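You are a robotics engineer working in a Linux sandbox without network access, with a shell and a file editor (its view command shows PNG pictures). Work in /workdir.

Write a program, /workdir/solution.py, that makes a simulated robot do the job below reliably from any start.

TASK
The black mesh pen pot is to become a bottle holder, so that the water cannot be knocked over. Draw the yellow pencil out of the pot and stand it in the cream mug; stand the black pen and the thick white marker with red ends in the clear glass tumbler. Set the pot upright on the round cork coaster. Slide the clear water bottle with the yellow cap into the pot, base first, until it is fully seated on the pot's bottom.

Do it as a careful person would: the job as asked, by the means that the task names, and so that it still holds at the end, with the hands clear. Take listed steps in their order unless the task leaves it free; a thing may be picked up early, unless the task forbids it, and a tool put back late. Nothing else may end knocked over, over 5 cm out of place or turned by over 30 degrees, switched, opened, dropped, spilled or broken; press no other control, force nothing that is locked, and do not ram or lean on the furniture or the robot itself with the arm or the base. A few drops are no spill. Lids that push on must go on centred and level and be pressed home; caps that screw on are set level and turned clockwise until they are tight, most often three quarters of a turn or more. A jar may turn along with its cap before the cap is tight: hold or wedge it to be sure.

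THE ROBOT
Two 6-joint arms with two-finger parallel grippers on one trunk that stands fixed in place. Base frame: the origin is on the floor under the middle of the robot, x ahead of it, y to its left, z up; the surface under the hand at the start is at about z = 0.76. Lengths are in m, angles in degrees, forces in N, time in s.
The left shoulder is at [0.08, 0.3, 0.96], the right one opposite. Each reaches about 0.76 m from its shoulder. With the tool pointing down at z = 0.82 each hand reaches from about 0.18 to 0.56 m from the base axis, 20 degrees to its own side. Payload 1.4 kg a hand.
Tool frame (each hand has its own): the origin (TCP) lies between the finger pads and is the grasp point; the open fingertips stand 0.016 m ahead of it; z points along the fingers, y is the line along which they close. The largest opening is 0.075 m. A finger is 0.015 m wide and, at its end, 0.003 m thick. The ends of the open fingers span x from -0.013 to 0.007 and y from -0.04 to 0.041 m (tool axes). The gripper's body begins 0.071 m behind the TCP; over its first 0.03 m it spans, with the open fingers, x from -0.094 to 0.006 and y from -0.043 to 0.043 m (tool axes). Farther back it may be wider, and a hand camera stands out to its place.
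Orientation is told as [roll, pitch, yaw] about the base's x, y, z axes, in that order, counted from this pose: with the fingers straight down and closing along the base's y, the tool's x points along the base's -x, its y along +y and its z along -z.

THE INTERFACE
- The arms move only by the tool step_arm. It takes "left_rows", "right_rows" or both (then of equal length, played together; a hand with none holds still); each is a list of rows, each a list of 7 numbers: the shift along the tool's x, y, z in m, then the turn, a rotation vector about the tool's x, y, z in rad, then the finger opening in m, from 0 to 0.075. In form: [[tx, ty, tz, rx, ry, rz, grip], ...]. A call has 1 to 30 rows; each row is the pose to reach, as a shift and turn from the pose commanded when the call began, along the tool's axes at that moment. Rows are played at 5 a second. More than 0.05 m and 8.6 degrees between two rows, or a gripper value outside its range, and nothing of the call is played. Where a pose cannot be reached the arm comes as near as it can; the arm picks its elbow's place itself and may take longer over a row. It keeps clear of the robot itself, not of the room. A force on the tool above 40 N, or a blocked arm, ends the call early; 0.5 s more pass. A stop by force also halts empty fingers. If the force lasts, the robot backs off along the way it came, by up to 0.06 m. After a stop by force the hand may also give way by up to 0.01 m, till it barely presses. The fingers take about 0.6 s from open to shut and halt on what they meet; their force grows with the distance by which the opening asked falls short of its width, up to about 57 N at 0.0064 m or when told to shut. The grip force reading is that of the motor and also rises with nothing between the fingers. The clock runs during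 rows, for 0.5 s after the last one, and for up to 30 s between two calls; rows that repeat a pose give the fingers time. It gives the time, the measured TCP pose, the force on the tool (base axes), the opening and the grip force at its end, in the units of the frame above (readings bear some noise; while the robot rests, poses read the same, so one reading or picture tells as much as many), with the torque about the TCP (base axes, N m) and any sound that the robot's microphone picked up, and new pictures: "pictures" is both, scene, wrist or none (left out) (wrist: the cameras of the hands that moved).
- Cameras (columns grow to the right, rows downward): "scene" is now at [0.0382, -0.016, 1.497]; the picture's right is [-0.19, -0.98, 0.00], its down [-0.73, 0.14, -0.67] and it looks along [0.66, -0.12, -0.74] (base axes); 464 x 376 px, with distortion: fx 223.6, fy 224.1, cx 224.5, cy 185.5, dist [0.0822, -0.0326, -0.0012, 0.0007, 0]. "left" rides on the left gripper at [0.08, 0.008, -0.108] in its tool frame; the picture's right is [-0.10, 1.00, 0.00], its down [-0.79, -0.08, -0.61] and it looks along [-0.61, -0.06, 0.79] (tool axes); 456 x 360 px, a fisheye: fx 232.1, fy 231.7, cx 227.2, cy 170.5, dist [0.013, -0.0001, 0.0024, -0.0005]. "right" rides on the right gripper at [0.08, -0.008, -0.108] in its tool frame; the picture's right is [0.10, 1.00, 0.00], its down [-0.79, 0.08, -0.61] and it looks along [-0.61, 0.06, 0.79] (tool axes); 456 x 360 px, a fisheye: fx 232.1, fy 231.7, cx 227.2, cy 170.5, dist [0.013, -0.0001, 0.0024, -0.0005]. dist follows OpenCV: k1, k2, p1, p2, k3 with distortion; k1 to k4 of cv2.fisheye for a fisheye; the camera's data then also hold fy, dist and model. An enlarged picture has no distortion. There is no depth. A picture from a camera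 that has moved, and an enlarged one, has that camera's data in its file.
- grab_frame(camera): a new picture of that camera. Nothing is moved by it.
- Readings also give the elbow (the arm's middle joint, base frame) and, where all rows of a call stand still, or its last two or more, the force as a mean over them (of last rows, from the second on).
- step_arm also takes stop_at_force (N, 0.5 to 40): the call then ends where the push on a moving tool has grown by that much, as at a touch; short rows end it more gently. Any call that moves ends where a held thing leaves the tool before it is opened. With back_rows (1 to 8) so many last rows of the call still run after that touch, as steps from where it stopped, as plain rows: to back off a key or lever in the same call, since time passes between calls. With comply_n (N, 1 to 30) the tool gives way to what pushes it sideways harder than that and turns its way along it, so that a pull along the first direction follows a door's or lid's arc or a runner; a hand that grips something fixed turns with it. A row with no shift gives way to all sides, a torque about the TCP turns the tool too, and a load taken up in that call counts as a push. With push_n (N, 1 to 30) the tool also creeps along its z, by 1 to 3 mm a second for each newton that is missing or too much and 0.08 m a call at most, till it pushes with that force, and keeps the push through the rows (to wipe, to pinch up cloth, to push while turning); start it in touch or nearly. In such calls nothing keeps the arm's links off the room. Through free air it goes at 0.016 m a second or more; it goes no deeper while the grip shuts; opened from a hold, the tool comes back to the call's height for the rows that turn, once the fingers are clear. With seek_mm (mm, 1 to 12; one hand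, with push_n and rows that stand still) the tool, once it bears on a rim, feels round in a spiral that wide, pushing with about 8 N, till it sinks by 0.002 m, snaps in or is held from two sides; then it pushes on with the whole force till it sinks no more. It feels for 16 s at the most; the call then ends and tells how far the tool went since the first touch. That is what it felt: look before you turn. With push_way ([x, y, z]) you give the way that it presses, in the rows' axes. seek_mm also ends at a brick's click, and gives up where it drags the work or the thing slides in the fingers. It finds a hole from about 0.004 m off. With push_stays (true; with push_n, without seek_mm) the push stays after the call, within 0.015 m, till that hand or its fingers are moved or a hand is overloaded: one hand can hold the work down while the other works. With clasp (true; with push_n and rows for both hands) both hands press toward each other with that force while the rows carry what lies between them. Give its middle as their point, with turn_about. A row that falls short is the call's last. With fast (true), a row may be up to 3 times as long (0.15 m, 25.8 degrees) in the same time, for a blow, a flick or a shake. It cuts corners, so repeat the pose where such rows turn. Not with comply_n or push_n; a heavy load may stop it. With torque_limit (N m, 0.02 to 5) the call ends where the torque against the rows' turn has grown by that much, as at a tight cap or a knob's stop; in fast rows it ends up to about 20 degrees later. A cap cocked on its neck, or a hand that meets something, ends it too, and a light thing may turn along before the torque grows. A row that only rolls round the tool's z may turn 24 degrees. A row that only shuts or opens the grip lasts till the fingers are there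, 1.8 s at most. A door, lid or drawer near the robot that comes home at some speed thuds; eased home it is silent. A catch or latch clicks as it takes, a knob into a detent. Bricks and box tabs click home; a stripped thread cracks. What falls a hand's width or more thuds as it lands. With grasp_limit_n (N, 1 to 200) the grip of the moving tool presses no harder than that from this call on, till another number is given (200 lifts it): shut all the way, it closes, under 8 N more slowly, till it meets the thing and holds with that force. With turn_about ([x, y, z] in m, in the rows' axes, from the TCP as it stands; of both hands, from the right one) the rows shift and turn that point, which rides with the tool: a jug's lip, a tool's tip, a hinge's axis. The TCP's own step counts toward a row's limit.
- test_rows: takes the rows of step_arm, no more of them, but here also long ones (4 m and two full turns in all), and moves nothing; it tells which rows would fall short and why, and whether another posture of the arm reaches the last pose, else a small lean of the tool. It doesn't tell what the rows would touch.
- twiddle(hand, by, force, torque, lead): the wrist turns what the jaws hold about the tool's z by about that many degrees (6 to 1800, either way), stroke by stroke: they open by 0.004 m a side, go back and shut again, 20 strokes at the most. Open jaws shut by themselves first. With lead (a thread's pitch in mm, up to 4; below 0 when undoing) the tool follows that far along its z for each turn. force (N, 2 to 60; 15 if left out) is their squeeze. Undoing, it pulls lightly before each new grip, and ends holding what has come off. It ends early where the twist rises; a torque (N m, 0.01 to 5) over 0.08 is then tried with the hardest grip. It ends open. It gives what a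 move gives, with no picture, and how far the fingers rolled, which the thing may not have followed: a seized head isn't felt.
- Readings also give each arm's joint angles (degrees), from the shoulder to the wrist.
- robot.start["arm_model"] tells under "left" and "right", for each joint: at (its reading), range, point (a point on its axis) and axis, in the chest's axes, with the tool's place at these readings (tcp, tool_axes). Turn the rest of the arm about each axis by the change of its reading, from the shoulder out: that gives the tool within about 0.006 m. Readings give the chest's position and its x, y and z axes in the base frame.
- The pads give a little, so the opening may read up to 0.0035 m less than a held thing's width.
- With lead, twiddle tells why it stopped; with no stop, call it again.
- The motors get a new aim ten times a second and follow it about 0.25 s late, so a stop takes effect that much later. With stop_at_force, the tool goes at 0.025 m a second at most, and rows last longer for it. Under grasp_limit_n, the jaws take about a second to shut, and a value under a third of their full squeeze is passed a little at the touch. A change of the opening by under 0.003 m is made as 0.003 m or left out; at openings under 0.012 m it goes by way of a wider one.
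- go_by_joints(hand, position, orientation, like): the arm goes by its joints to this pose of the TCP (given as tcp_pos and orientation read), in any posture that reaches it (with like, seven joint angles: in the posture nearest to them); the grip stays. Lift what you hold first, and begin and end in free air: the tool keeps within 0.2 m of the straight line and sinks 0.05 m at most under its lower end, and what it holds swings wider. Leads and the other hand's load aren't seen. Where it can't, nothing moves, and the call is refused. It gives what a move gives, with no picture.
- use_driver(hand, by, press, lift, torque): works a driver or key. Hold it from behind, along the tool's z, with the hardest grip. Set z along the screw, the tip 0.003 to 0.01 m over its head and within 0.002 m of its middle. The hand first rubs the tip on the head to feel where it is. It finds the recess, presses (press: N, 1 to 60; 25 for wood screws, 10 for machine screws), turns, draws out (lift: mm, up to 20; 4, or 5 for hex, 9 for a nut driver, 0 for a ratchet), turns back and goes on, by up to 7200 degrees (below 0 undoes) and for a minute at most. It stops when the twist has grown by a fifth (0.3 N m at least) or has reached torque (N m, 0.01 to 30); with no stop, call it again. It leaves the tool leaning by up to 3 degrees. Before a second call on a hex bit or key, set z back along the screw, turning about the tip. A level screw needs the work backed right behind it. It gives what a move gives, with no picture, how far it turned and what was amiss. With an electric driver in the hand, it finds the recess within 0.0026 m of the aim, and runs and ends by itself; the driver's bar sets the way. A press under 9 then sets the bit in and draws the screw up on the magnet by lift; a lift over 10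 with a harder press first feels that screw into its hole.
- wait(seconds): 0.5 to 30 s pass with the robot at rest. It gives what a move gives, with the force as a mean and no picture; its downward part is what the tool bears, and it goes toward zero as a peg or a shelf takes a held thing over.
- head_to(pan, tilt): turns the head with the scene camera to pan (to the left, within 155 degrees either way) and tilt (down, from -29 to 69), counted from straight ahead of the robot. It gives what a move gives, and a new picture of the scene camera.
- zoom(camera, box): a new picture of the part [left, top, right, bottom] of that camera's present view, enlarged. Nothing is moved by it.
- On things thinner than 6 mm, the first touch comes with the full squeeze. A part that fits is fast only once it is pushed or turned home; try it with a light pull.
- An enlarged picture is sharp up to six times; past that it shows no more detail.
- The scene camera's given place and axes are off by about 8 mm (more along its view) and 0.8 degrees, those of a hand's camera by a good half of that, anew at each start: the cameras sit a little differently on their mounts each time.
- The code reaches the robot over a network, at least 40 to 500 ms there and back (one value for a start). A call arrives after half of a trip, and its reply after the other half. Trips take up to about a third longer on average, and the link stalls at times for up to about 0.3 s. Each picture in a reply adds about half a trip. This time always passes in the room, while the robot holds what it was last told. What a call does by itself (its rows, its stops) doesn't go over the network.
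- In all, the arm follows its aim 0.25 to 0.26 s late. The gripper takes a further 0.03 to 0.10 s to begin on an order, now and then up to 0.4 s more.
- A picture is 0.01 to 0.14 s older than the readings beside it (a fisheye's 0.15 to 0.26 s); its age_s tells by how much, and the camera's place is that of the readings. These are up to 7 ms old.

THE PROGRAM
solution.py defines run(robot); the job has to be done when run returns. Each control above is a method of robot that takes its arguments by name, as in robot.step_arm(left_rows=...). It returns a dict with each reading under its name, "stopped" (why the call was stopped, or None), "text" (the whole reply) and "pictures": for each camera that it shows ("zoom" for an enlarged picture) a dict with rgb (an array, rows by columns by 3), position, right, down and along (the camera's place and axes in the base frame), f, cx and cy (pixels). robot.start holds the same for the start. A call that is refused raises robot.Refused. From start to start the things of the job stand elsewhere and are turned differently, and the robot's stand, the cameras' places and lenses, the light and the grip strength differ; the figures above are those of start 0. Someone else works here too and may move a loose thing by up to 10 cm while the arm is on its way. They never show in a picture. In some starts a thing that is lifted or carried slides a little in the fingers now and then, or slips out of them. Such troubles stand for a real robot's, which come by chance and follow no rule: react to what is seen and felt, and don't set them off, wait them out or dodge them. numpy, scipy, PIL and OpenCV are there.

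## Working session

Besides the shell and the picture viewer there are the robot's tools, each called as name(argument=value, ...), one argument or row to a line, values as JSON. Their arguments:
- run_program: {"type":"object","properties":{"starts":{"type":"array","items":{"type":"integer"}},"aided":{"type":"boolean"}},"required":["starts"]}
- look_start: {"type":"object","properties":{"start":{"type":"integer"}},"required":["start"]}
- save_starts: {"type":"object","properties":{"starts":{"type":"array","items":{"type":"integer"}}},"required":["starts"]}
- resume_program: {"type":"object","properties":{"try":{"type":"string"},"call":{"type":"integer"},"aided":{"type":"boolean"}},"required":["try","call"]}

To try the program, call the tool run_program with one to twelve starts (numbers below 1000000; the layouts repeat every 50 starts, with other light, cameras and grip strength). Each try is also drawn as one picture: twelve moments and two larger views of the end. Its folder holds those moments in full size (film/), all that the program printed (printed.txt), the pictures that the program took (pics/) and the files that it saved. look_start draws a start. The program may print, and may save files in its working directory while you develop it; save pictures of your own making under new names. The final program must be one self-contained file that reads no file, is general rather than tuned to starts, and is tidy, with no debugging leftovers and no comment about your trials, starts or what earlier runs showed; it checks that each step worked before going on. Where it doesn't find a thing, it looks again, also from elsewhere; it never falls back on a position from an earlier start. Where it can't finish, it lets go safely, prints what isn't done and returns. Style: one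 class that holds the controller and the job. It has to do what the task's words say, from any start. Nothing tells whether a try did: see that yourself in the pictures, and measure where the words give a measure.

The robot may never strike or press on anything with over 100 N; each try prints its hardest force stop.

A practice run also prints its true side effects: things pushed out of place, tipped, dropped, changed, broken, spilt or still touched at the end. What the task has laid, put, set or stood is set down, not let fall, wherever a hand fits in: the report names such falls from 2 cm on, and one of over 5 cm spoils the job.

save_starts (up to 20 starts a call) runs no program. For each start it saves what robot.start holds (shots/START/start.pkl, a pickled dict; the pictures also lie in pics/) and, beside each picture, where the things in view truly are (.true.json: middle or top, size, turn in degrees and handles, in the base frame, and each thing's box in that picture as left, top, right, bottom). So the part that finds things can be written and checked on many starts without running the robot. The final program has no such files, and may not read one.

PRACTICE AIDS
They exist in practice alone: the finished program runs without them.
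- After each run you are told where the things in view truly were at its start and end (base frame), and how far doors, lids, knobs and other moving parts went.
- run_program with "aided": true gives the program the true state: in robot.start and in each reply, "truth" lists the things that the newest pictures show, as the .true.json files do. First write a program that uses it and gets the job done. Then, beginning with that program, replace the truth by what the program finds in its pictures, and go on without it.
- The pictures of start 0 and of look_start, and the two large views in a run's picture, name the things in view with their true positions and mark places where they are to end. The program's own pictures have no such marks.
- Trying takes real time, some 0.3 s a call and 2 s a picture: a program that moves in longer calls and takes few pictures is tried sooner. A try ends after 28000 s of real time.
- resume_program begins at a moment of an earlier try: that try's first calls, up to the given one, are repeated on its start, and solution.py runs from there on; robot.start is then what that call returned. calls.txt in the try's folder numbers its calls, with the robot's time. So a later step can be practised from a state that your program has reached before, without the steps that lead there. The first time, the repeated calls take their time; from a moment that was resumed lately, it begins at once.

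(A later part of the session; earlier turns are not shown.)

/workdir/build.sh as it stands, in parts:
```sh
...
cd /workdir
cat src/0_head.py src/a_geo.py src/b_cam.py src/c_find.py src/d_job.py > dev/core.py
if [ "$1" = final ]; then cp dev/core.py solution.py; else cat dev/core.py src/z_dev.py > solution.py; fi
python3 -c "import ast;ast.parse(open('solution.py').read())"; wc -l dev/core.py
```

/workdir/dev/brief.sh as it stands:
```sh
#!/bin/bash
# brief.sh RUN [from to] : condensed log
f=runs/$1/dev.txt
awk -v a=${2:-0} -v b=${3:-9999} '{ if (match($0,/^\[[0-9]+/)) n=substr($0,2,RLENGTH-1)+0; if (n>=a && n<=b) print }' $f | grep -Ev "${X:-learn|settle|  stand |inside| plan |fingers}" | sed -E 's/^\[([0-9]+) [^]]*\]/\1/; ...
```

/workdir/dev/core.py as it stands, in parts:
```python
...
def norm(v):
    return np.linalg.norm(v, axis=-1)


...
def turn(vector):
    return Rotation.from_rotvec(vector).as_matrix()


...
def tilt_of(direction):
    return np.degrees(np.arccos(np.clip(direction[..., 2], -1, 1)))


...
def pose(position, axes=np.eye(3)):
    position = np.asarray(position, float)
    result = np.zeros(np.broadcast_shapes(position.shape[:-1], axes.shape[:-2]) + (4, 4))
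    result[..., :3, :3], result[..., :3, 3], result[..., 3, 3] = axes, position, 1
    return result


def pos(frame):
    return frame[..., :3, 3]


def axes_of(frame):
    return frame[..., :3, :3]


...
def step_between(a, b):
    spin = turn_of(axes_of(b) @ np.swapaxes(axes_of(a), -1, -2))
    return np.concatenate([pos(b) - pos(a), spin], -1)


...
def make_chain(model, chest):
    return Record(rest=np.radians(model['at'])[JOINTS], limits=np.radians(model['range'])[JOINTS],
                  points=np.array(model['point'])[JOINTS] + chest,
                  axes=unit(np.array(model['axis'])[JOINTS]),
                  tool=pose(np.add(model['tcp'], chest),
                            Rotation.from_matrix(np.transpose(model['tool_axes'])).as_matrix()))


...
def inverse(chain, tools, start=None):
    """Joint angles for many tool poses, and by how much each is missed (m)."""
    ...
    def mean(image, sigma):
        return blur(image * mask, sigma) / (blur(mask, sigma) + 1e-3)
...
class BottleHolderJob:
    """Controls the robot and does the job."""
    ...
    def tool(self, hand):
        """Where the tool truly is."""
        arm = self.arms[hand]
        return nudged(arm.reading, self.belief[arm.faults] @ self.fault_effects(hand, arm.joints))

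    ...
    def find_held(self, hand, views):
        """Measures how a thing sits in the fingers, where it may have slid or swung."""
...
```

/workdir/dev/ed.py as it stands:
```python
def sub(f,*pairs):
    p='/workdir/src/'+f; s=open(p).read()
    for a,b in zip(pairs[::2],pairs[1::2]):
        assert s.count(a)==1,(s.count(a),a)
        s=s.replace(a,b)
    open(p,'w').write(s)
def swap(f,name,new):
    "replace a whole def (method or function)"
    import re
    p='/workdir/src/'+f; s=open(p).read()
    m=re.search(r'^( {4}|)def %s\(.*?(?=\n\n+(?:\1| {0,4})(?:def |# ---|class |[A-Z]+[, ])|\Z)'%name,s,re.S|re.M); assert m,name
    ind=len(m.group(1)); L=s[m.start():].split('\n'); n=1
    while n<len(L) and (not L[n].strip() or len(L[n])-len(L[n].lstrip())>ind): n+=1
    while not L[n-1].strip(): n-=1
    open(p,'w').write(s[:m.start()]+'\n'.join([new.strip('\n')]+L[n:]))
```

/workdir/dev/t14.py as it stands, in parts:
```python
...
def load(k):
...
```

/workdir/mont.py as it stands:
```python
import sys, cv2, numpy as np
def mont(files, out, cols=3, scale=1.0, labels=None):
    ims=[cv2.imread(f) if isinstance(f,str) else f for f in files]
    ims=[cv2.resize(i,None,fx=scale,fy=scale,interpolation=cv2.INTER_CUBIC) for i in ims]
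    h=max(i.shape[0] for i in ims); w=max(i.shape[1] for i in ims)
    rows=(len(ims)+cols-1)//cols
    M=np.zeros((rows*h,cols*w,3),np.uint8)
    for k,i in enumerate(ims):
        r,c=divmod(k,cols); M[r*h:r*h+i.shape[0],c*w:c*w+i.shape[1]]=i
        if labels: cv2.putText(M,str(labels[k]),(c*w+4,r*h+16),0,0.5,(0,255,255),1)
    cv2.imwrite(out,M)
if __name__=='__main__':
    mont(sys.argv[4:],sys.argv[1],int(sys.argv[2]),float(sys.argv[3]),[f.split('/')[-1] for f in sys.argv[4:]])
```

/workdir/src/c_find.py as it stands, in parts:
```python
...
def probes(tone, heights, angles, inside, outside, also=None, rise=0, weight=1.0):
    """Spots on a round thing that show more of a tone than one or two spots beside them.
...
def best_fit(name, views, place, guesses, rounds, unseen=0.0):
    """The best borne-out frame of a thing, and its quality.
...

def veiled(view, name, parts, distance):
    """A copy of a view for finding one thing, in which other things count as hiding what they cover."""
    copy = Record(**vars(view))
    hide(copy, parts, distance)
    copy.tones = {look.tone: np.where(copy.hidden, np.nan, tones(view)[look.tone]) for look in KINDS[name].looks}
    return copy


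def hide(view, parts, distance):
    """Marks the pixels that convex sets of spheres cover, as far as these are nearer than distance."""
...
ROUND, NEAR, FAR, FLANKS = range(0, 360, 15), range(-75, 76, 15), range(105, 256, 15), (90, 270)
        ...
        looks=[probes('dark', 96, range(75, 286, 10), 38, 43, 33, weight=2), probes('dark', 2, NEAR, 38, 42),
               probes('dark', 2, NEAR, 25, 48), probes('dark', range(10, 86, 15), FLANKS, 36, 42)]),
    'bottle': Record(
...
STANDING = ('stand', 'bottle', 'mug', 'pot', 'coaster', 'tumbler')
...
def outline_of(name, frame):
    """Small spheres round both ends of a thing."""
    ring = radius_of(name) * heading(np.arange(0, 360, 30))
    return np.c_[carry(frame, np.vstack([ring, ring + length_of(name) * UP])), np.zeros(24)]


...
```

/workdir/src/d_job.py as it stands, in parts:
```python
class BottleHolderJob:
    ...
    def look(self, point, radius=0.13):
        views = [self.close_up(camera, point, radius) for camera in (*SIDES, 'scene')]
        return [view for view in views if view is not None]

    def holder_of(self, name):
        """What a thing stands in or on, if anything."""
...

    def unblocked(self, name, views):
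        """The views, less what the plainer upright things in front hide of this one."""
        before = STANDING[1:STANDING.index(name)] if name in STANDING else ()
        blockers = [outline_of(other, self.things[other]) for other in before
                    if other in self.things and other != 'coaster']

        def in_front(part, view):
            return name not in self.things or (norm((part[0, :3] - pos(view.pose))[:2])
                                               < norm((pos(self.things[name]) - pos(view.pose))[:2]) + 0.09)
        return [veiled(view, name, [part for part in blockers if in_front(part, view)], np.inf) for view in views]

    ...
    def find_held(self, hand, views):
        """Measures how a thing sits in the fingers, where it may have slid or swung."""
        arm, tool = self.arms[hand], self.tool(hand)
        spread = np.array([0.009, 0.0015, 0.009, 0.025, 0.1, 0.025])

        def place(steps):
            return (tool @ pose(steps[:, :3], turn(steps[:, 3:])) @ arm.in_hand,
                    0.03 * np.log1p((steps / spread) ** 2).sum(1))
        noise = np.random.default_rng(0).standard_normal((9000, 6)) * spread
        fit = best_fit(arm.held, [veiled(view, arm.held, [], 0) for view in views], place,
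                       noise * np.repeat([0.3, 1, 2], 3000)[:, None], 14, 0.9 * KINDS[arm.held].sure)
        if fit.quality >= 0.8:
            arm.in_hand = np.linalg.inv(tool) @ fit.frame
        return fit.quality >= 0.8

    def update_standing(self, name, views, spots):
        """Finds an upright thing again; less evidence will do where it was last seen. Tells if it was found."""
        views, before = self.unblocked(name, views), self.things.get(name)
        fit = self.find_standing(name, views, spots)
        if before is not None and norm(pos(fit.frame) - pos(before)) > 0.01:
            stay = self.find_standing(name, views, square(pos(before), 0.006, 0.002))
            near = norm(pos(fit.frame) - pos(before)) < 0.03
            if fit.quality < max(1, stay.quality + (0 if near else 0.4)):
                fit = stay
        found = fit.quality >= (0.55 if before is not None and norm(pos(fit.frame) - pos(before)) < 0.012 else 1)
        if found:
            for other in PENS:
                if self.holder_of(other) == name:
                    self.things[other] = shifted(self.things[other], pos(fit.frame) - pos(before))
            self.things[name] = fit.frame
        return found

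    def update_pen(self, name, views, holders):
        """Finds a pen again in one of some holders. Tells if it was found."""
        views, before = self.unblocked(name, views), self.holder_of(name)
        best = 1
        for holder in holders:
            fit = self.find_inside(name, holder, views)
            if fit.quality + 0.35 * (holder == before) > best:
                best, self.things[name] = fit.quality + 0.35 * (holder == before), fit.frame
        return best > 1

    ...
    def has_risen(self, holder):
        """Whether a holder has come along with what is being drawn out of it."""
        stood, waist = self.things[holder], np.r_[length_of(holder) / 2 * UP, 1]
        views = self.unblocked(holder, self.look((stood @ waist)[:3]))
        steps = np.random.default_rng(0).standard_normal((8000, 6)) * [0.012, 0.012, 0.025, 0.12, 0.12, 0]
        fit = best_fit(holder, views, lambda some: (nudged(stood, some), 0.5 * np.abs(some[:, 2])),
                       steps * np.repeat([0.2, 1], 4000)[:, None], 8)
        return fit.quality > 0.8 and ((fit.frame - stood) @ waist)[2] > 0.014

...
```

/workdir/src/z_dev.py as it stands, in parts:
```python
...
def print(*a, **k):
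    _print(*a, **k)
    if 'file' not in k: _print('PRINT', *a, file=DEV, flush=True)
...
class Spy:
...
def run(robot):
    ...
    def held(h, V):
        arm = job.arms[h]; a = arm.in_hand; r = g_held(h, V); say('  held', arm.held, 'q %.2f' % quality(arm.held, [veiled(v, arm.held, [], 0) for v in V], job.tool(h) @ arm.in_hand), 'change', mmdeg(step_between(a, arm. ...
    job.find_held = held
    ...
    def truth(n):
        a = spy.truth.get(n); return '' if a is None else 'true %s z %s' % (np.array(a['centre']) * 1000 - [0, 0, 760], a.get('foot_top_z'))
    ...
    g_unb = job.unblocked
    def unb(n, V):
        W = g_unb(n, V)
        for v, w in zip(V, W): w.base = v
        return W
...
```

View /workdir/runs/022_start27/film.png

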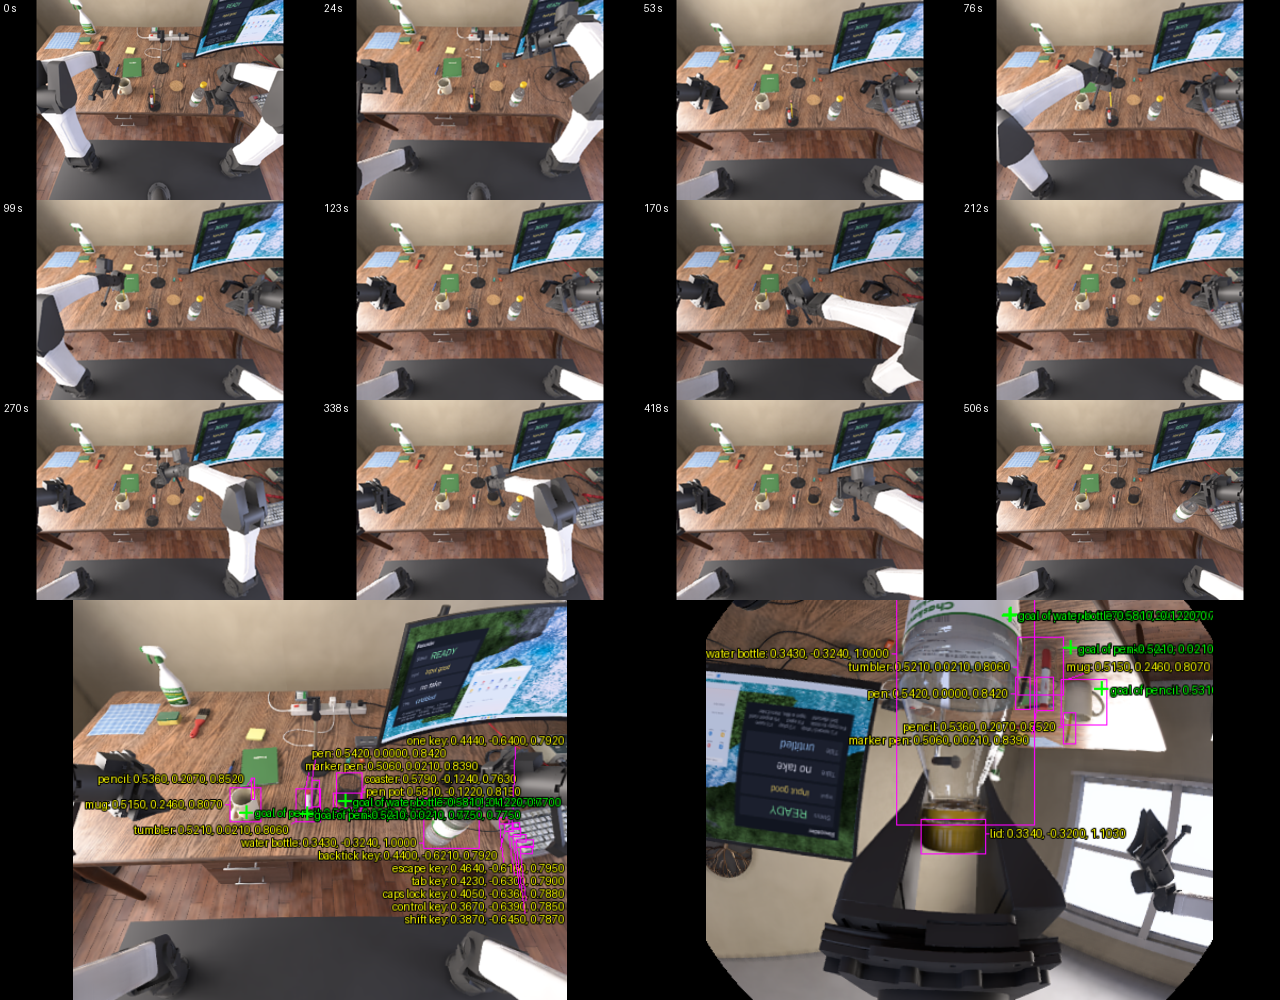

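```bash
cd /workdir; cat > dev/t36.py <<'EOF'
import sys, pickle, glob
sys.path.insert(0,'dev')
from core import *
np.set_printoptions(precision=1, suppress=True, linewidth=220)
for run in sys.argv[1:]:
    L=pickle.load(open(run+'/log.pkl','rb')); out=[]; prev={}
    for m in L['moves']:
        h=m[0]
        if m[4]=='bottle':
            k,kw,rep=L['calls'][m[6]-1]
            rows=np.array(kw[h+'_rows']); S=pose(rows[:,:3],turn(rows[:,3:6]))
            C=m[1]@np.linalg.inv(S[-1])@S
            if rep['stopped']:
                r=int(rep['stopped'].split('row ')[1].split()[0]); d=step_between(m[2],C[r-1])
                print('  STOP',m[6],r,len(C),'cmd',pos(C[r-1])*1000,'read',pos(m[2])*1000,'d',d[:3]*1000,np.degrees(d[3:]),'F',rep[h+'_wrist_force'],'q',np.degrees(m[3]), 'steps',np.round(norm(np.diff(pos(C[max(r-5,0):r+1]),axis=0))*1000))
            else:
                d=step_between(m[2],m[1]); out.append((norm(d[:3])*1000,np.degrees(norm(d[3:])),norm(np.array(rep[h+'_wrist_force']))))
    if out: print(run[5:],'max dev mm,deg,F',np.max(out,0),'median',np.median(out,0))
EOF
python3 dev/t36.py runs/022_* runs/020_start18 runs/021_* | cut -c1-250 | grep -v 'STOP 29[0-9]\|STOP 3[0-9][0-9]'
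```

```text
022_start19 max dev mm,deg,F [44.5  7.2  8.1] median [27.   5.7  4.4]
022_start20 max dev mm,deg,F [46.9  8.  10.6] median [34.7  6.4  5. ]
022_start22 max dev mm,deg,F [56.1  9.2 14.7] median [44.4  7.4  5.7]
022_start23 max dev mm,deg,F [59.7  9.8 11.9] median [41.2  7.7  2.5]
022_start24 max dev mm,deg,F [60.5  9.6 10.9] median [38.5  7.3  4.2]
022_start25 max dev mm,deg,F [50.6  8.5 11.9] median [37.7  6.8  5.2]
022_start26 max dev mm,deg,F [54.2  9.1 11.5] median [39.   7.1  3.2]
  STOP 285 24 24 cmd [ 582.4 -104.4 1162.7] read [ 566.  -108.5 1106.8] d [16.4  4.1 55.9] [  4.  -10.3  -0.7] F [0.5, 0.7, -2.4] q [ 24.2  24.   62.6  37.6 104.7  12.5] steps [14.  9.  4.  0.]
  STOP 286 25 25 cmd [ 441.9 -218.  1077.6] read [ 431.7 -217.  1027.9] d [10.2 -1.  49.7] [ 1.3 -7.9  0.1] F [0.1, 0.7, -2.3] q [ 15.6 -16.4 126.2  10.7  98.6   6.9] steps [7. 5. 4. 0.]
  STOP 287 5 5 cmd [ 443.5 -217.8 1080.2] read [ 430.5 -219.1 1040.5] d [13.   1.3 39.7] [ 1.8 -7.   0.2] F [0.3, 0.1, -2.3] q [ 15.6 -17.6 124.9  12.   99.1   6. ] steps [20. 11.  5.  0.]
  STOP 288 4 4 cmd [ 444.1 -217.5 1079.9] read [ 431.1 -220.6 1041. ] d [13.   3.1 38.9] [ 1.8 -7.4 -0.2] F [-1.5, 0.1, -2.5] q [ 15.  -17.4 124.5  12.7  98.2   5.9] steps [20.  4.  0.]
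  STOP 289 4 4 cmd [ 444.3 -217.2 1079.8] read [ 431.6 -220.2 1038.4] d [12.7  3.  41.4] [ 1.9 -7.7 -0.3] F [0.2, -0.3, -1.8] q [ 15.  -17.1 124.6  12.4  98.2   5.8] steps [20.  4.  0.]
022_start27 max dev mm,deg,F [37.4  6.8  7.9] median [9.8 2.9 6.3]
022_start29 max dev mm,deg,F [48.1  7.9  7.8] median [30.5  6.3  2.8]
  STOP 244 3 3 cmd [ 699.3  -34.7 1158.5] read [ 697.8  -34.8 1066.3] d [ 1.5  0.1 92.2] [  5.3 -13.    0.1] F [-0.8, -1.2, -0.7] q [22.  47.2 51.9  3.1 88.1  1.2] steps [4. 0.]
020_start18 max dev mm,deg,F [66.5  9.6 17.7] median [43.9  5.   6.8]
021_start13 max dev mm,deg,F [56.9  9.2 10.3] median [39.3  7.4  3. ]
021_start18 max dev mm,deg,F [53.1  9.4 13.9] median [47.5  8.3  3.3]
```

```bash
cd /workdir; cat > dev/t37.py <<'EOF'
import sys, pickle, glob
sys.path.insert(0,'dev')
from core import *
np.set_printoptions(precision=1, suppress=True, linewidth=220)
for run in sys.argv[1:]:
    L=pickle.load(open(run+'/log.pkl','rb')); out=[]; prev={}; grow=[]; n=0; first=None
    for m in L['moves']:
        h=m[0]; ch=make_chain(L['start']['arm_model'][h], L['start']['chest position'])
        k,kw,rep=L['calls'][m[6]-1]
        q=inverse(ch,np.array([m[1],m[2]]),np.array([m[3],m[3]]))[0]; d=np.degrees(q[0]-q[1]); e=step_between(m[2],m[1])
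        if m[4]=='bottle':
            if first is None: first=(m[5], pos(m[7])[2]-m[8]['bottle']['centre'][2]+0.1065 if len(m)>7 else 0, tilt_of(axes_of(m[2])[:,2])-90)
            if rep['stopped']:
                n+=1
                if n<4: print('  STOP',m[6],d,'grow %.0f'%(norm((e-prev[h])[:3])*1000),rep[h+'_grip_force'],m[5])
            else: out.append(np.abs(d)); grow.append(norm((e-prev[h])[:3])*1000)
        prev[h]=e*(not rep['stopped'])
    if out: print(run[5:],np.max(out,0),'grow',np.sort(grow)[-3:],'gap %.4f height %.4f dip %.0f'%first)
EOF
python3 dev/t37.py runs/022_* runs/020_start18 runs/021_*; grep -n -i "block" runs/022_start27/calls.txt | head -3; python3 - <<'EOF'
import pickle
L=pickle.load(open('runs/022_start27/log.pkl','rb'))
print(L['calls'][284][2]['text'][:900])
EOF
```

```text
022_start19 [0.2 2.  2.3 4.5 0.7 0.5] grow [12.8 15.  49.5] gap 0.0296 height 0.1959 dip 37
022_start20 [0.3 2.6 1.9 4.7 1.  0.4] grow [13.1 16.2 49.7] gap 0.0297 height 0.1961 dip 29
022_start22 [0.4 3.2 2.7 5.1 0.6 0.4] grow [13.2 16.2 49. ] gap 0.0295 height 0.1916 dip 30
022_start23 [0.2 3.  1.8 6.2 0.6 0.3] grow [17.8 20.  48.5] gap 0.0296 height 0.1937 dip 17
022_start24 [0.3 2.9 1.9 5.8 1.1 0.3] grow [16.  18.2 51.4] gap 0.0301 height 0.1966 dip 21
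022_start25 [0.3 3.  2.2 5.6 0.6 1.2] grow [14.7 18.8 46.7] gap 0.0294 height 0.1918 dip 30
022_start26 [0.3 2.9 2.4 5.4 0.7 0.9] grow [14.6 18.1 45. ] gap 0.0296 height 0.1948 dip 27
  STOP 285 [-0.  -1.5 -2.6 -7.   0.8 -0.2] grow 25 28.3 0.0291
  STOP 286 [-0.5 -2.7 -3.2 -2.1 -0.1 -1. ] grow 51 28.1 0.0291
  STOP 287 [-0.5 -1.3 -2.5 -3.5 -0.6 -0.4] grow 42 27.9 0.0291
022_start27 [1.5 2.1 3.7 3.3 1.5 2.7] grow [10.7 20.1 40. ] gap 0.0291 height 0.1926 dip 28
022_start29 [0.4 2.1 2.3 5.3 1.4 0.4] grow [12.2 15.6 52.2] gap 0.0292 height 0.1981 dip 29
  STOP 244 [-0.1 -3.6 -1.6 -8.8 -0.3  0. ] grow 26 25.3 0.0301
020_start18 [0.4 4.3 3.  6.2 0.6 0.6] grow [46.9 51.3 52.2] gap 0.0301 height 0.0000 dip 8
021_start13 [0.3 2.8 1.8 6.  0.8 0.5] grow [14.4 18.  54.9] gap 0.0294 height 0.1924 dip 21
021_start18 [0.2 2.  1.8 6.6 0.6 0.2] grow [18.5 21.7 52.1] gap 0.0303 height 0.1959 dip -3
t: 408.3
left_tcp_pos: [0.326, 0.3194, 1.0937]
left_orientation: [-0.6, -59.2, -36.4]
left_wrist_force: [-0.3, -0.5, 0.4]
left_ft_torque: [-0.02, -0.02, 0.01]
left_finger_gap: 0.0306
left_grip_force: 0.0
left_joint angles: [-28.4, -24.5, 0.0, 110.4, 59.1, 38.6, -47.9]
left_elbow: [-0.019, 0.2572, 1.2001]
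right_tcp_pos: [0.566, -0.1085, 1.1068]
right_orientation: [4.1, -56.9, 1.8]
right_wrist_force: [0.5, 0.7, -2.4]
right_ft_torque: [0.05, -0.14, -0.03]
right_finger_gap: 0.0291
right_grip_force: 28.3
right_joint angles: [24.2, 24.0, 0.0, 62.6, 37.6, 104.7, 12.5]
right_elbow: [0.1758, -0.2481, 1.2009]
right joints allow a turn about the tool's z of: [100.0, -130.0]
chest position: [-0.0, 0.0001, 0.9599]
chest axes: [[1.0, 0.0, -0.0001], [0.0, 1.0, 0.0], [0.0001, 0.0, 1.0]]
head pan, tilt: [0.0, 52.1]
stops so far: 1
stopped in row 24 (right hand): the arm was blocked (hand on something out
```

```bash
cd /workdir; X='learn|inside|  stand |settle|MISS|plan' dev/brief.sh 022_start21 300 420 | head -40 | cut -c1-140; cat > dev/t38.py <<'EOF'
import sys, pickle, glob
sys.path.insert(0,'dev')
from core import *
np.set_printoptions(precision=0, suppress=True, linewidth=220)
run,name,a,b=sys.argv[1:5]
L=pickle.load(open('runs/'+run+'/log.pkl','rb'))
for m in L['moves']:
    if int(a)<=m[6]<=int(b) and name in m[8]:
        t=m[8][name]; c=np.array(t['centre'])
        print(m[6],m[0][0],m[4],'gap %.1f'%(m[5]*1000),'tool',pos(m[7])*1000,'true',c*1000,'tilt',t['tilt'],'rel',(c-pos(m[7]))*1000)
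EOF
python3 dev/t38.py 022_start21 pot 230 262; cat dev/show.py | head -40
```

```text
300 lower [ 0.2 0.3 -0.4 0.1 0.2 -0.1] lead [ 1.6 0.1 -4.9 2.1 3.8 -0. ]
305 held pot q 1.43 change [-9.3 -1. -9.1 0.4 -0.4 -0.4] [609.2 11. 30.6] tilt 1
305 centre [609.4 11.5 79.6] true [619. 11. 67.] z [0.777, 0.878]
309 lower [ 4. -2.6 9.9 -1. -2.1 -0.2] lead [ -9.4 7. -16.5 4. 4.6 0. ]
 TEXT 314 t: 458.7 left hand out of reach, approached as far as the arm can: row 1 (row 1: the arm can't take that pose from this posture; s
314 fingers left 0.03 gap 0.0302
315 SET DOWN
327 STOCK [{'pot': 'coaster'}, {'bottle': 'pot'}]
327 PICK pot left
329 fingers left 0.03 gap 0.0302
 TRUE move pencil [ 12. 4. -14.] tilt 123 call 330
350 fingers left 0.0 gap 0.0062
355 LIFTED gap 0.0062
366 held pot q 1.44 change [-11.1 1.9 7.4 -0.3 -6.7 0.4] [627.6 3.9 42. ] tilt 11
366 centre [618.7 7.1 90. ] true [627. 7. 89.] z [0.788, 0.91]
376 held pot q 1.54 change [-4.3 2.2 5.5 -0.5 -4.1 0.4] [623.8 8.4 39.2] tilt 9
376 centre [616.8 10.6 87.6] true [625. 10. 88.] z [0.789, 0.907]
386 held pot q 1.60 change [ 0.4 1.3 -0.2 -0.9 -0.2 0.6] [618. 10.6 39.3] tilt 6
386 centre [613.2 10.6 88.1] true [621. 9. 88.] z [0.793, 0.903]
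395 lower [ 0.4 -0.8 -1.2 -0. -4.2 0.1] lead [ 5.8 -3.4 -4.2 4.6 4.6 0.4]
400 held pot q 1.47 change [-7.1 0.4 -8.1 -0.2 -1.3 0.6] [616.7 11. 29.9] tilt 6
400 centre [612.1 11.6 78.7] true [621. 10. 68.] z [0.774, 0.883]
407 lower [ 5.8 -2.8 10.8 -1.4 -7.9 -0. ] lead [ -8.1 2.3 -13.9 4.6 4.6 0.3]
412 fingers left 0.03 gap 0.03
413 SET DOWN
230 l None gap 7.0 tool [434.  36. 847.] true [459.  66. 809.] tilt 0 rel [ 25.  30. -38.]
231 l pot gap 6.9 tool [435.  36. 874.] true [460.  65. 836.] tilt 0 rel [ 25.  29. -38.]
232 r None gap 23.9 tool [ 319. -321. 1090.] true [460.  65. 836.] tilt 0 rel [ 141.  386. -254.]
233 l pot gap 6.9 tool [596. -25. 888.] true [621.   4. 851.] tilt 2 rel [ 25.  29. -37.]
234 l pot gap 6.9 tool [593. -22. 882.] true [617.   6. 845.] tilt 0 rel [ 24.  28. -37.]
240 l pot gap 6.9 tool [589. -20. 872.] true [615.  12. 832.] tilt 0 rel [ 26.  32. -40.]
241 l pot gap 6.9 tool [593. -21. 878.] true [619.  10. 839.] tilt 2 rel [ 26.  31. -39.]
242 l pot gap 6.9 tool [594. -20. 870.] true [621.  11. 833.] tilt 3 rel [ 27.  31. -37.]
243 l pot gap 6.9 tool [593. -22. 870.] true [621.  11. 833.] tilt 3 rel [ 28.  33. -37.]
249 l pot gap 6.9 tool [587. -18. 861.] true [613.  15. 821.] tilt 1 rel [ 26.  33. -40.]
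250 l pot gap 6.9 tool [588. -20. 860.] true [616.  13. 821.] tilt 2 rel [ 28.  33. -39.]
251 l pot gap 6.9 tool [591. -21. 856.] true [619.  11. 817.] tilt 4 rel [ 28.  32. -39.]
252 l pot gap 6.9 tool [591. -20. 855.] true [619.  10. 817.] tilt 4 rel [ 28.  30. -38.]
253 l pot gap 6.9 tool [591. -21. 855.] true [619.  10. 817.] tilt 4 rel [ 28.  31. -38.]
254 l pot gap 6.9 tool [590. -22. 855.] true [619.  10. 817.] tilt 4 rel [ 29.  32. -38.]
255 l pot gap 6.9 tool [592. -21. 854.] true [620.  10. 818.] tilt 4 rel [ 28.  31. -36.]
256 l pot gap 6.9 tool [589. -20. 854.] true [617.  11. 817.] tilt 3 rel [ 28.  31. -37.]
257 l pot gap 6.9 tool [587. -18. 853.] true [614.  13. 816.] tilt 3 rel [ 27.  31. -37.]
258 l pot gap 6.9 tool [588. -19. 854.] true [615.  13. 816.] tilt 3 rel [ 27.  32. -38.]
259 l None gap 30.0 tool [588. -19. 855.] true [616.  12. 815.] tilt 0 rel [ 28.  31. -40.]
260 l None gap 30.0 tool [555.   3. 900.] true [596.  11. 815.] tilt 0 rel [ 41.   8. -85.]
261 l None gap 30.0 tool [ 303.  330. 1057.] true [596.  11. 815.] tilt 0 rel [ 293. -319. -242.]
262 r None gap 23.9 tool [ 320. -320. 1088.] true [596.  11. 815.] tilt 0 rel [ 276.  331. -273.]
import sys,pickle; sys.path[:0]=['dev','.']
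from core import *
from mont import mont
np.set_printoptions(precision=2,suppress=True,linewidth=200)
def load(run): return pickle.load(open(f'runs/{run}/log.pkl','rb'))
def draw(v,things,size=380):
    im=np.ascontiguousarray(v.rgb[...,::-1]).copy()
    if v.hidden is not None: im[v.hidden]=im[v.hidden]*0.7+np.array([70,0,0])
    k=size/im.shape[0]; im=cv2.resize(im,None,fx=k,fy=k,interpolation=cv2.INTER_AREA)
    for n,F in things.items():
        if n in PENS: P=np.array([[0,0,0],[0,0,length_of(n)]])
        else: P=np.vstack([(t[2]+t[3])/1000*heading(np.arange(0,360,20))+t[1]/1000*UP for t in KINDS[n].tubes[::2]]+[radius_of(n)*heading(np.arange(0,360,20))]*(n=='bottle'))
        for u in (project(v,carry(F,P))+.5)*k-.5:
            if np.abs(u).max()<3000: cv2.circle(im,(int(u[0]*8),int(u[1]*8)),20 if n in PENS else 9,(255,255,0),-1,cv2.LINE_AA,3)
    return im
if __name__=='__main__':
    L=load(sys.argv[1]); ims=[]; lab=[]
    for c in map(int,sys.argv[2:]):
        E=[e for e in L['log'] if e.call==c]; e=E[-1]; T=dict(e.things)
        for x in E:
            if x.tag=='held': T[x.name]=x.extra[0]@x.extra[2]
        if e.tag!='held': T[e.name]=e.extra[0] if e.tag=='standing' else e.extra[0][0]
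        for i in e.views: ims.append(draw(L['views'][i],T,int(__import__('os').environ.get('S',380)))); lab.append(c)
    mont(ims,'view/a.png',int(__import__('os').environ.get('C',3)),1,lab)
```

```bash
cd /workdir; python3 - <<'EOF'
import pickle,numpy as np
np.set_printoptions(precision=0,suppress=True,linewidth=200)
L=pickle.load(open('runs/022_start21/log.pkl','rb'))
print(L['start']['arm_model']['left']['range'])
for m in L['moves']:
    if m[6] in (230,234,243,254,258,300,309): print(m[6],np.degrees(m[3]))
t=L['calls'][258][2]['text']; print(t[t.index('out of reach'):][:500])
EOF
python3 dev/show.py 022_start21 239 248 305
```

```text
[[-148.0, 173.0], [-88.0, 118.0], [0.0, 0.0], [2.0, 175.0], [-88.0, 88.0], [2.0, 178.0], [-118.0, 118.0]]
230 [ 37.  21. 120. -11.  94.   5.]
234 [32. 52. 60. 19. 90.  1.]
243 [31. 50. 67. 11. 90.  0.]
254 [32. 50. 71.  5. 90.  1.]
258 [32. 50. 71.  7. 90.  1.]
300 [31. 53. 63. 14. 90.  1.]
309 [31. 54. 66.  8. 90.  0.]
out of reach, approached as far as the arm can: row 1 (row 1: the arm can't take that pose from this posture; short by 0.0 m and 4.0 degrees)
right_tcp_pos: [0.3305, -0.321, 1.0887]
right_orientation: [-6.8, -57.1, 45.1]
right_wrist_force: [-0.1, -0.9, 1.3]
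right_mean force: [0.7, -0.31, 0.94]
right_ft_torque: [-0.02, 0.07, -0.02]
right_finger_gap: 0.0239
right_grip_force: 0.0
right_joint angles: [-26.7, -23.8, 0.0, 110.3, 58.8, 41.0, -51.9]
right_elbow: [-0.0171, -0.261, 1.202]
left joints allo
```

View /workdir/view/a.png

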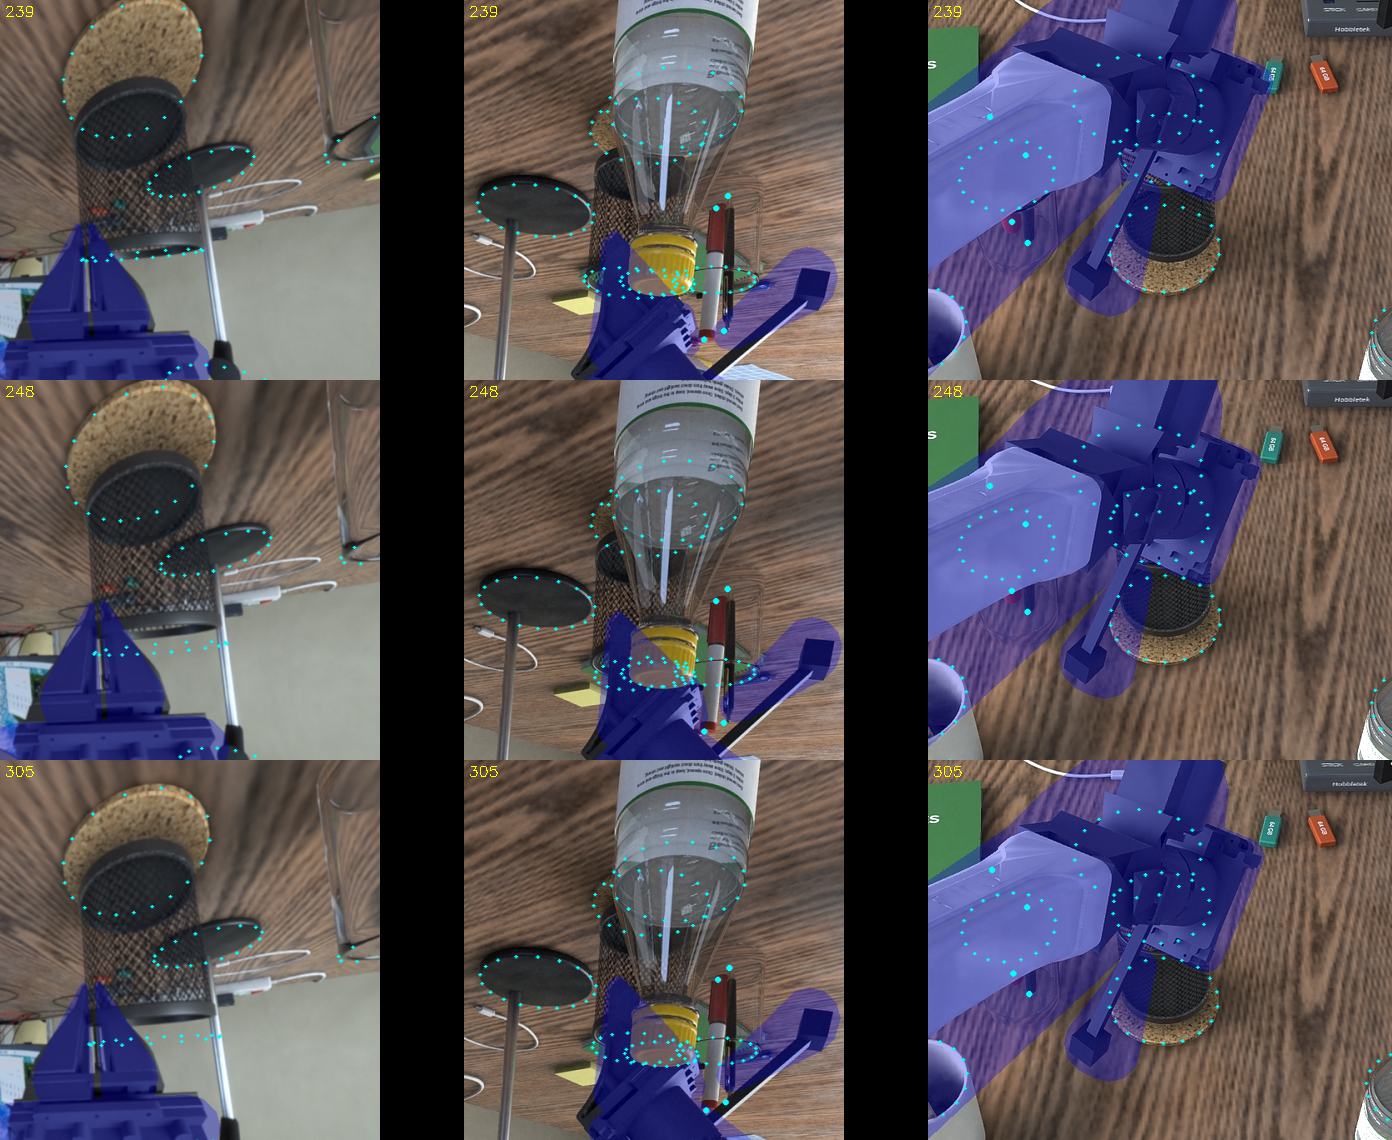

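```bash
cd /workdir; for r in runs/020_* runs/022_*; do echo -n "${r:5}: "; awk '/PICK/{p=$4} /SET DOWN/{p=p"+"} /STOCK/{p="stock"} /TRUE move (pen|pencil|marker) /{sub(/.*TRUE move /,""); gsub(/ +/," "); printf "%s (%s) | ", $0, p}' $r/dev.txt | cut -c1-260; echo; done; python3 - <<'EOF'
import pickle,glob
for r in sorted(glob.glob('runs/02[02]_*')):
    L=pickle.load(open(r+'/log.pkl','rb')); T=L['log'][-1].truth
    print(r[5:],[(n,T[n]['tilt']) for n in ('pencil','pen','marker') if n in T],end='; ')
EOF
```

```text
020_start10: 
020_start11: 
020_start12: 
020_start13: pen [-6. -6. -1.] tilt 99 call 96 (marker) | pen [ 25. -23. -10.] tilt 60 call 98 (marker) | marker [13. 7. 0.] tilt 103 call 150 (pen) | marker [-6. 12. -7.] tilt 113 call 157 (pen) | marker [40. -4. 2.] tilt 140 call 175 (pen) | marker [ 6. -1. -1.] tilt 142

020_start14: 
020_start15: 
020_start16: 
020_start17: 
020_start18: 
020_start9: 
022_start19: 
022_start20: 
022_start21: pencil [ 12. 4. -14.] tilt 123 call 330 (pot) | 

022_start22: 
022_start23: 
022_start24: 
022_start25: 
022_start26: 
022_start27: 
022_start29: 
020_start10 [('pencil', 78), ('pen', 81), ('marker', 96)]; 020_start11 [('pencil', 96), ('pen', 101), ('marker', 102)]; 020_start12 [('pencil', 115), ('pen', 78), ('marker', 76)]; 020_start13 [('pencil', 82), ('pen', 36), ('marker', 16)]; 020_start14 [('pencil', 98), ('pen', 93), ('marker', 89)]; 020_start15 [('pencil', 92), ('pen', 99), ('marker', 99)]; 020_start16 [('pencil', 105), ('pen', 76), ('marker', 104)]; 020_start17 [('pencil', 95), ('pen', 65), ('marker', 104)]; 020_start18 [('pencil', 91), ('pen', 99), ('marker', 105)]; 020_start9 [('pencil', 102), ('pen', 106), ('marker', 69)]; 022_start19 [('pencil', 96), ('pen', 96), ('marker', 90)]; 022_start20 [('pencil', 91),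 ('pen', 55), ('marker', 90)]; 022_start21 [('pencil', 122), ('pen', 87), ('marker', 90)]; 022_start22 [('pencil', 95), ('pen', 91), ('marker', 90)]; 022_start23 [('pencil', 90), ('pen', 77), ('marker', 90)]; 022_start24 [('pencil', 94), ('pen', 91), ('marker', 90)]; 022_start25 [('pencil', 90), ('pen', 83), ('marker', 102)]; 022_start26 [('pencil', 105), ('pen', 88), ('marker', 90)]; 022_start27 [('pencil', 85), ('pen', 82), ('marker', 90)]; 022_start29 [('pencil', 97), ('pen', 93), ('marker', 90)]; 
```

```bash
cd /workdir; cat > dev/t39.py <<'EOF'
# collect held-pot / held-bottle cases
import sys,pickle,glob; sys.path.insert(0,'dev')
from core import *
out=[]
for r in sorted(glob.glob('runs/02[0-9]_*')):
    try: L=pickle.load(open(r+'/log.pkl','rb'))
    except Exception: continue
    for e in L['log']:
        if e.tag=='held' and e.name in('pot','bottle') and all(i in L['views'] for i in e.views):
            V=[L['views'][i] for i in e.views]
            out.append(Record(run=r[5:],call=e.call,name=e.name,things=e.things,truth={k:dict(v) for k,v in e.truth.items()},tool=e.extra[0],a=e.extra[1],b=e.extra[2],views=V))
pickle.dump(out,open('dev/held.pkl','wb')); print(len(out))
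EOF
python3 dev/t39.py; cat > dev/t40.py <<'EOF'
import sys,pickle,glob; sys.path.insert(0,'dev')
from core import *
import core
np.set_printoptions(precision=1,suppress=True,linewidth=200)
C=[c for c in pickle.load(open('dev/held.pkl','rb')) if c.name==sys.argv[1] and not (c.run=='022_start21' and c.call>330)]
E=[];E0=[];Q=[]
for c in C:
    job=BottleHolderJob.__new__(BottleHolderJob); arm=Record(held=c.name,in_hand=c.a); job.arms={'left':arm}; job.tool=lambda h:c.tool; job.things=dict(c.things)
    for v in c.views: v.tones=None
    ok=job.find_held('left',c.views)
    for v in c.views: v.tones=None
    ref='coaster'; off=np.array(c.truth[ref]['centre'])-[0,0,0.003]-pos(c.things[ref])
    def err(H):
        F=c.tool@H; t=c.truth[c.name]; m=(F@[0,0,{'pot':0.049,'bottle':0.1065}[c.name],1])[:3]
        return np.r_[(m+off-t['centre'])*1000, tilt_of(axes_of(F)[:,2])-t['tilt']]
    e,e0=err(arm.in_hand),err(c.b); E.append(e); E0.append(e0)
    if norm(e[:2])>5 or abs(e[2])>6 or abs(e[3])>2.5 or not ok: print(c.run,c.call,ok,e,e0)
E,E0=np.array(E),np.array(E0)
print(len(E),'new mean',E.mean(0),'sd',E.std(0),'old mean',E0.mean(0),'sd',E0.std(0))
EOF
python3 dev/t40.py pot & python3 dev/t40.py bottle > /tmp/b.txt; wait; cat /tmp/b.txt
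```

```text
90
020_start18 192 True [ 2.  -1.1 -2.  -3.6] [ 2.  -1.1 -2.  -3.6]
022_start21 248 True [-1.7  1.5 11.9  2.7] [-1.7  1.5 11.9  2.7]
022_start21 305 True [-0.8 -0.  12.6 -0.4] [-0.8 -0.  12.6 -0.4]
022_start25 252 True [ 0.8 -1.  -0.7 -2.7] [ 0.8 -1.  -0.7 -2.7]
44 new mean [ 1.  -0.8 -0.4 -0.4] sd [1.2 1.1 3.  1.3] old mean [ 1.  -0.8 -0.4 -0.4] sd [1.2 1.1 3.  1.3]
020_start12 238 True [ 6.3 -1.9  5.7 -0.4] [ 3.5 -2.2 -8.9 -0.6]
020_start12 250 True [ 6.1 -3.   3.9 -0.8] [ 6.  -2.9  4.  -0.8]
020_start16 284 True [ 1.6 -0.6  7.4 -0.5] [ 2.3 -0.6  2.  -1.5]
020_start9 272 True [ 5.  -0.8  6.7 -1.3] [ 3.8 -1.   1.6  1.9]
022_start20 309 True [ 4.1 -4.3  3.9 -0.2] [ 4.1 -4.3  3.9 -0.2]
022_start23 296 True [ 5.6 -0.7  2.2  0.8] [ 5.6 -0.7  2.2  0.8]
022_start25 317 True [ 0.6 -1.   6.7 -0.3] [ 0.6 -1.   6.7 -0.3]
42 new mean [ 2.1 -1.5  3.8  0.1] sd [1.9 1.2 1.7 0.9] old mean [ 2.1 -1.5  1.2  0.2] sd [1.8 1.2 4.9 1. ]
```

```bash
cd /workdir; cat > /tmp/e5.py <<'EOF'
import sys; sys.path.insert(0,'dev')
from ed import *
D='d_job.py'
swap(D, 'unblocked', '''    def unblocked(self, name, views, frame):
        """The views, less what the plainer upright things hide of a thing that is thought to be at a frame."""
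        plainer = STANDING[1:STANDING.index(name)] if name in STANDING else ()
        if name not in self.things and frame is not None and name in STANDING:
            plainer = ('bottle', 'mug')
        blockers = [outline_of(other, self.things[other]) for other in plainer
                    if other in self.things and other != 'coaster']

        def in_front(part, view):
            distance = np.inf if frame is None else norm((pos(frame) - pos(view.pose))[:2])
            return norm((part[0, :3] - pos(view.pose))[:2]) < distance + 0.09
        return [veiled(view, name, [part for part in blockers if in_front(part, view)]) for view in views]
''')
sub(D, "views, before = self.unblocked(name, views), self.things.get(name)", "before = self.things.get(name)\n        views = self.unblocked(name, views, before)",
"views, before = self.unblocked(name, views), self.holder_of(name)", "views, before = self.unblocked(name, views, None), self.holder_of(name)",
"self.unblocked(holder, self.look((stood @ waist)[:3]))", "self.unblocked(holder, self.look((stood @ waist)[:3]), stood)",
"""        fit = best_fit(arm.held, [veiled(view, arm.held, [], 0) for view in views], place,
""", """        fit = best_fit(arm.held, self.unblocked(arm.held, views, tool @ arm.in_hand), place,
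""")
sub('c_find.py', "def veiled(view, name, parts, distance):", "def veiled(view, name, parts):", "    hide(copy, parts, distance)", "    hide(copy, parts, np.inf)",
"""               probes('dark', 2, NEAR, 25, 48), probes('dark', range(10, 86, 15), FLANKS, 36, 42)]),""",
"""               probes('dark', 2, NEAR, 25, 48), probes('dark', range(10, 86, 15), FLANKS, 36, 42),
               probes('dark', 95.5, ROUND, 39, 39, rise=7)]),""")
sub('z_dev.py', "veiled(v, arm.held, [], 0)", "veiled(v, arm.held, [])", "def unb(n, V):\n        W = g_unb(n, V)", "def unb(n, V, F):\n        W = g_unb(n, V, F)")
EOF
python3 /tmp/e5.py; ./build.sh; python3 dev/t40.py pot & python3 dev/t40.py bottle > /tmp/b.txt; wait; cat /tmp/b.txt; python3 dev/t38.py 022_start20 pencil 60 90 | tail -12;  python3 dev/t38.py 022_start23 pen 130 218 | tail -14
```

```text
1434 dev/core.py
020_start12 200 True [ 1.3 -1.7 -1.3 -2.6] [ 2.8 -0.7 -5.6 -2.3]
022_start25 252 True [ 1.7 -0.9 -0.9 -2.6] [ 0.8 -1.  -0.7 -2.7]
44 new mean [ 1.2 -0.8 -1.1 -0.5] sd [1.3 1.1 0.9 1.1] old mean [ 1.  -0.8 -0.4 -0.4] sd [1.2 1.1 3.  1.3]
020_start12 238 True [ 6.3 -1.9  5.7 -0.4] [ 3.5 -2.2 -8.9 -0.6]
020_start12 250 True [ 6.1 -3.   3.9 -0.8] [ 6.  -2.9  4.  -0.8]
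020_start16 284 True [ 1.6 -0.6  7.4 -0.5] [ 2.3 -0.6  2.  -1.5]
020_start9 272 True [ 5.  -0.8  6.7 -1.3] [ 3.8 -1.   1.6  1.9]
022_start20 309 True [ 4.1 -4.3  3.9 -0.2] [ 4.1 -4.3  3.9 -0.2]
022_start23 296 True [ 5.6 -0.7  2.2  0.8] [ 5.6 -0.7  2.2  0.8]
022_start25 317 True [ 0.6 -1.   6.7 -0.3] [ 0.6 -1.   6.7 -0.3]
42 new mean [ 2.1 -1.5  3.8  0.1] sd [1.9 1.2 1.7 0.9] old mean [ 2.1 -1.5  1.2  0.2] sd [1.8 1.2 4.9 1. ]
70 l pencil gap 5.9 tool [544. 258. 975.] true [545. 258. 919.] tilt 87 rel [  1.  -0. -56.]
71 l pencil gap 5.9 tool [545. 257. 962.] true [545. 258. 906.] tilt 87 rel [ -0.   1. -56.]
72 l pencil gap 5.9 tool [544. 259. 951.] true [544. 258. 895.] tilt 87 rel [ -0.  -1. -56.]
73 l pencil gap 5.9 tool [545. 257. 940.] true [546. 258. 884.] tilt 87 rel [  1.   1. -56.]
74 l pencil gap 5.9 tool [544. 259. 927.] true [544. 258. 871.] tilt 87 rel [ -0.  -1. -56.]
75 l pencil gap 5.9 tool [544. 258. 922.] true [544. 258. 866.] tilt 87 rel [ -0.   0. -56.]
81 l pencil gap 5.9 tool [544. 258. 913.] true [546. 258. 857.] tilt 87 rel [  2.  -0. -56.]
82 l pencil gap 5.9 tool [545. 259. 909.] true [547. 258. 853.] tilt 87 rel [  2.  -1. -56.]
83 l None gap 30.1 tool [544. 258. 907.] true [545. 251. 852.] tilt 84 rel [  1.  -7. -55.]
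84 l None gap 30.1 tool [519. 267. 959.] true [523. 281. 838.] tilt 91 rel [   4.   14. -121.]
85 l None gap 30.1 tool [ 320.  320. 1089.] true [523. 281. 838.] tilt 91 rel [ 203.  -39. -251.]
86 r None gap 74.9 tool [ 321. -321. 1088.] true [523. 281. 838.] tilt 91 rel [ 202.  602. -250.]
196 l pen gap 9.1 tool [644. 140. 969.] true [651. 139. 924.] tilt 95 rel [  7.  -1. -45.]
197 l pen gap 9.1 tool [643. 141. 965.] true [649. 139. 920.] tilt 95 rel [  6.  -2. -45.]
198 l pen gap 9.1 tool [643. 141. 953.] true [649. 139. 908.] tilt 95 rel [  6.  -2. -45.]
199 l pen gap 9.1 tool [642. 142. 939.] true [648. 139. 894.] tilt 95 rel [  6.  -3. -45.]
200 l pen gap 9.1 tool [643. 142. 925.] true [650. 139. 879.] tilt 95 rel [  7.  -3. -46.]
201 l pen gap 9.1 tool [643. 140. 916.] true [649. 139. 870.] tilt 95 rel [  6.  -1. -46.]
202 l pen gap 9.1 tool [643. 142. 912.] true [649. 138. 866.] tilt 95 rel [  6.  -4. -46.]
208 l pen gap 9.1 tool [644. 139. 901.] true [650. 138. 855.] tilt 95 rel [  6.  -1. -46.]
209 l pen gap 9.1 tool [644. 140. 899.] true [650. 138. 853.] tilt 95 rel [  6.  -2. -46.]
210 l pen gap 9.1 tool [644. 140. 892.] true [650. 138. 846.] tilt 95 rel [  6.  -2. -46.]
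211 l None gap 24.1 tool [644. 140. 889.] true [651. 142. 842.] tilt 98 rel [  7.   2. -47.]
212 l None gap 24.1 tool [616. 149. 939.] true [636. 120. 828.] tilt 77 rel [  20.  -29. -111.]
213 l None gap 24.1 tool [ 310.  325. 1070.] true [636. 120. 828.] tilt 77 rel [ 326. -205. -242.]
214 r None gap 75.0 tool [ 321. -320. 1089.] true [636. 120. 828.] tilt 77 rel [ 315.  440. -261.]
```

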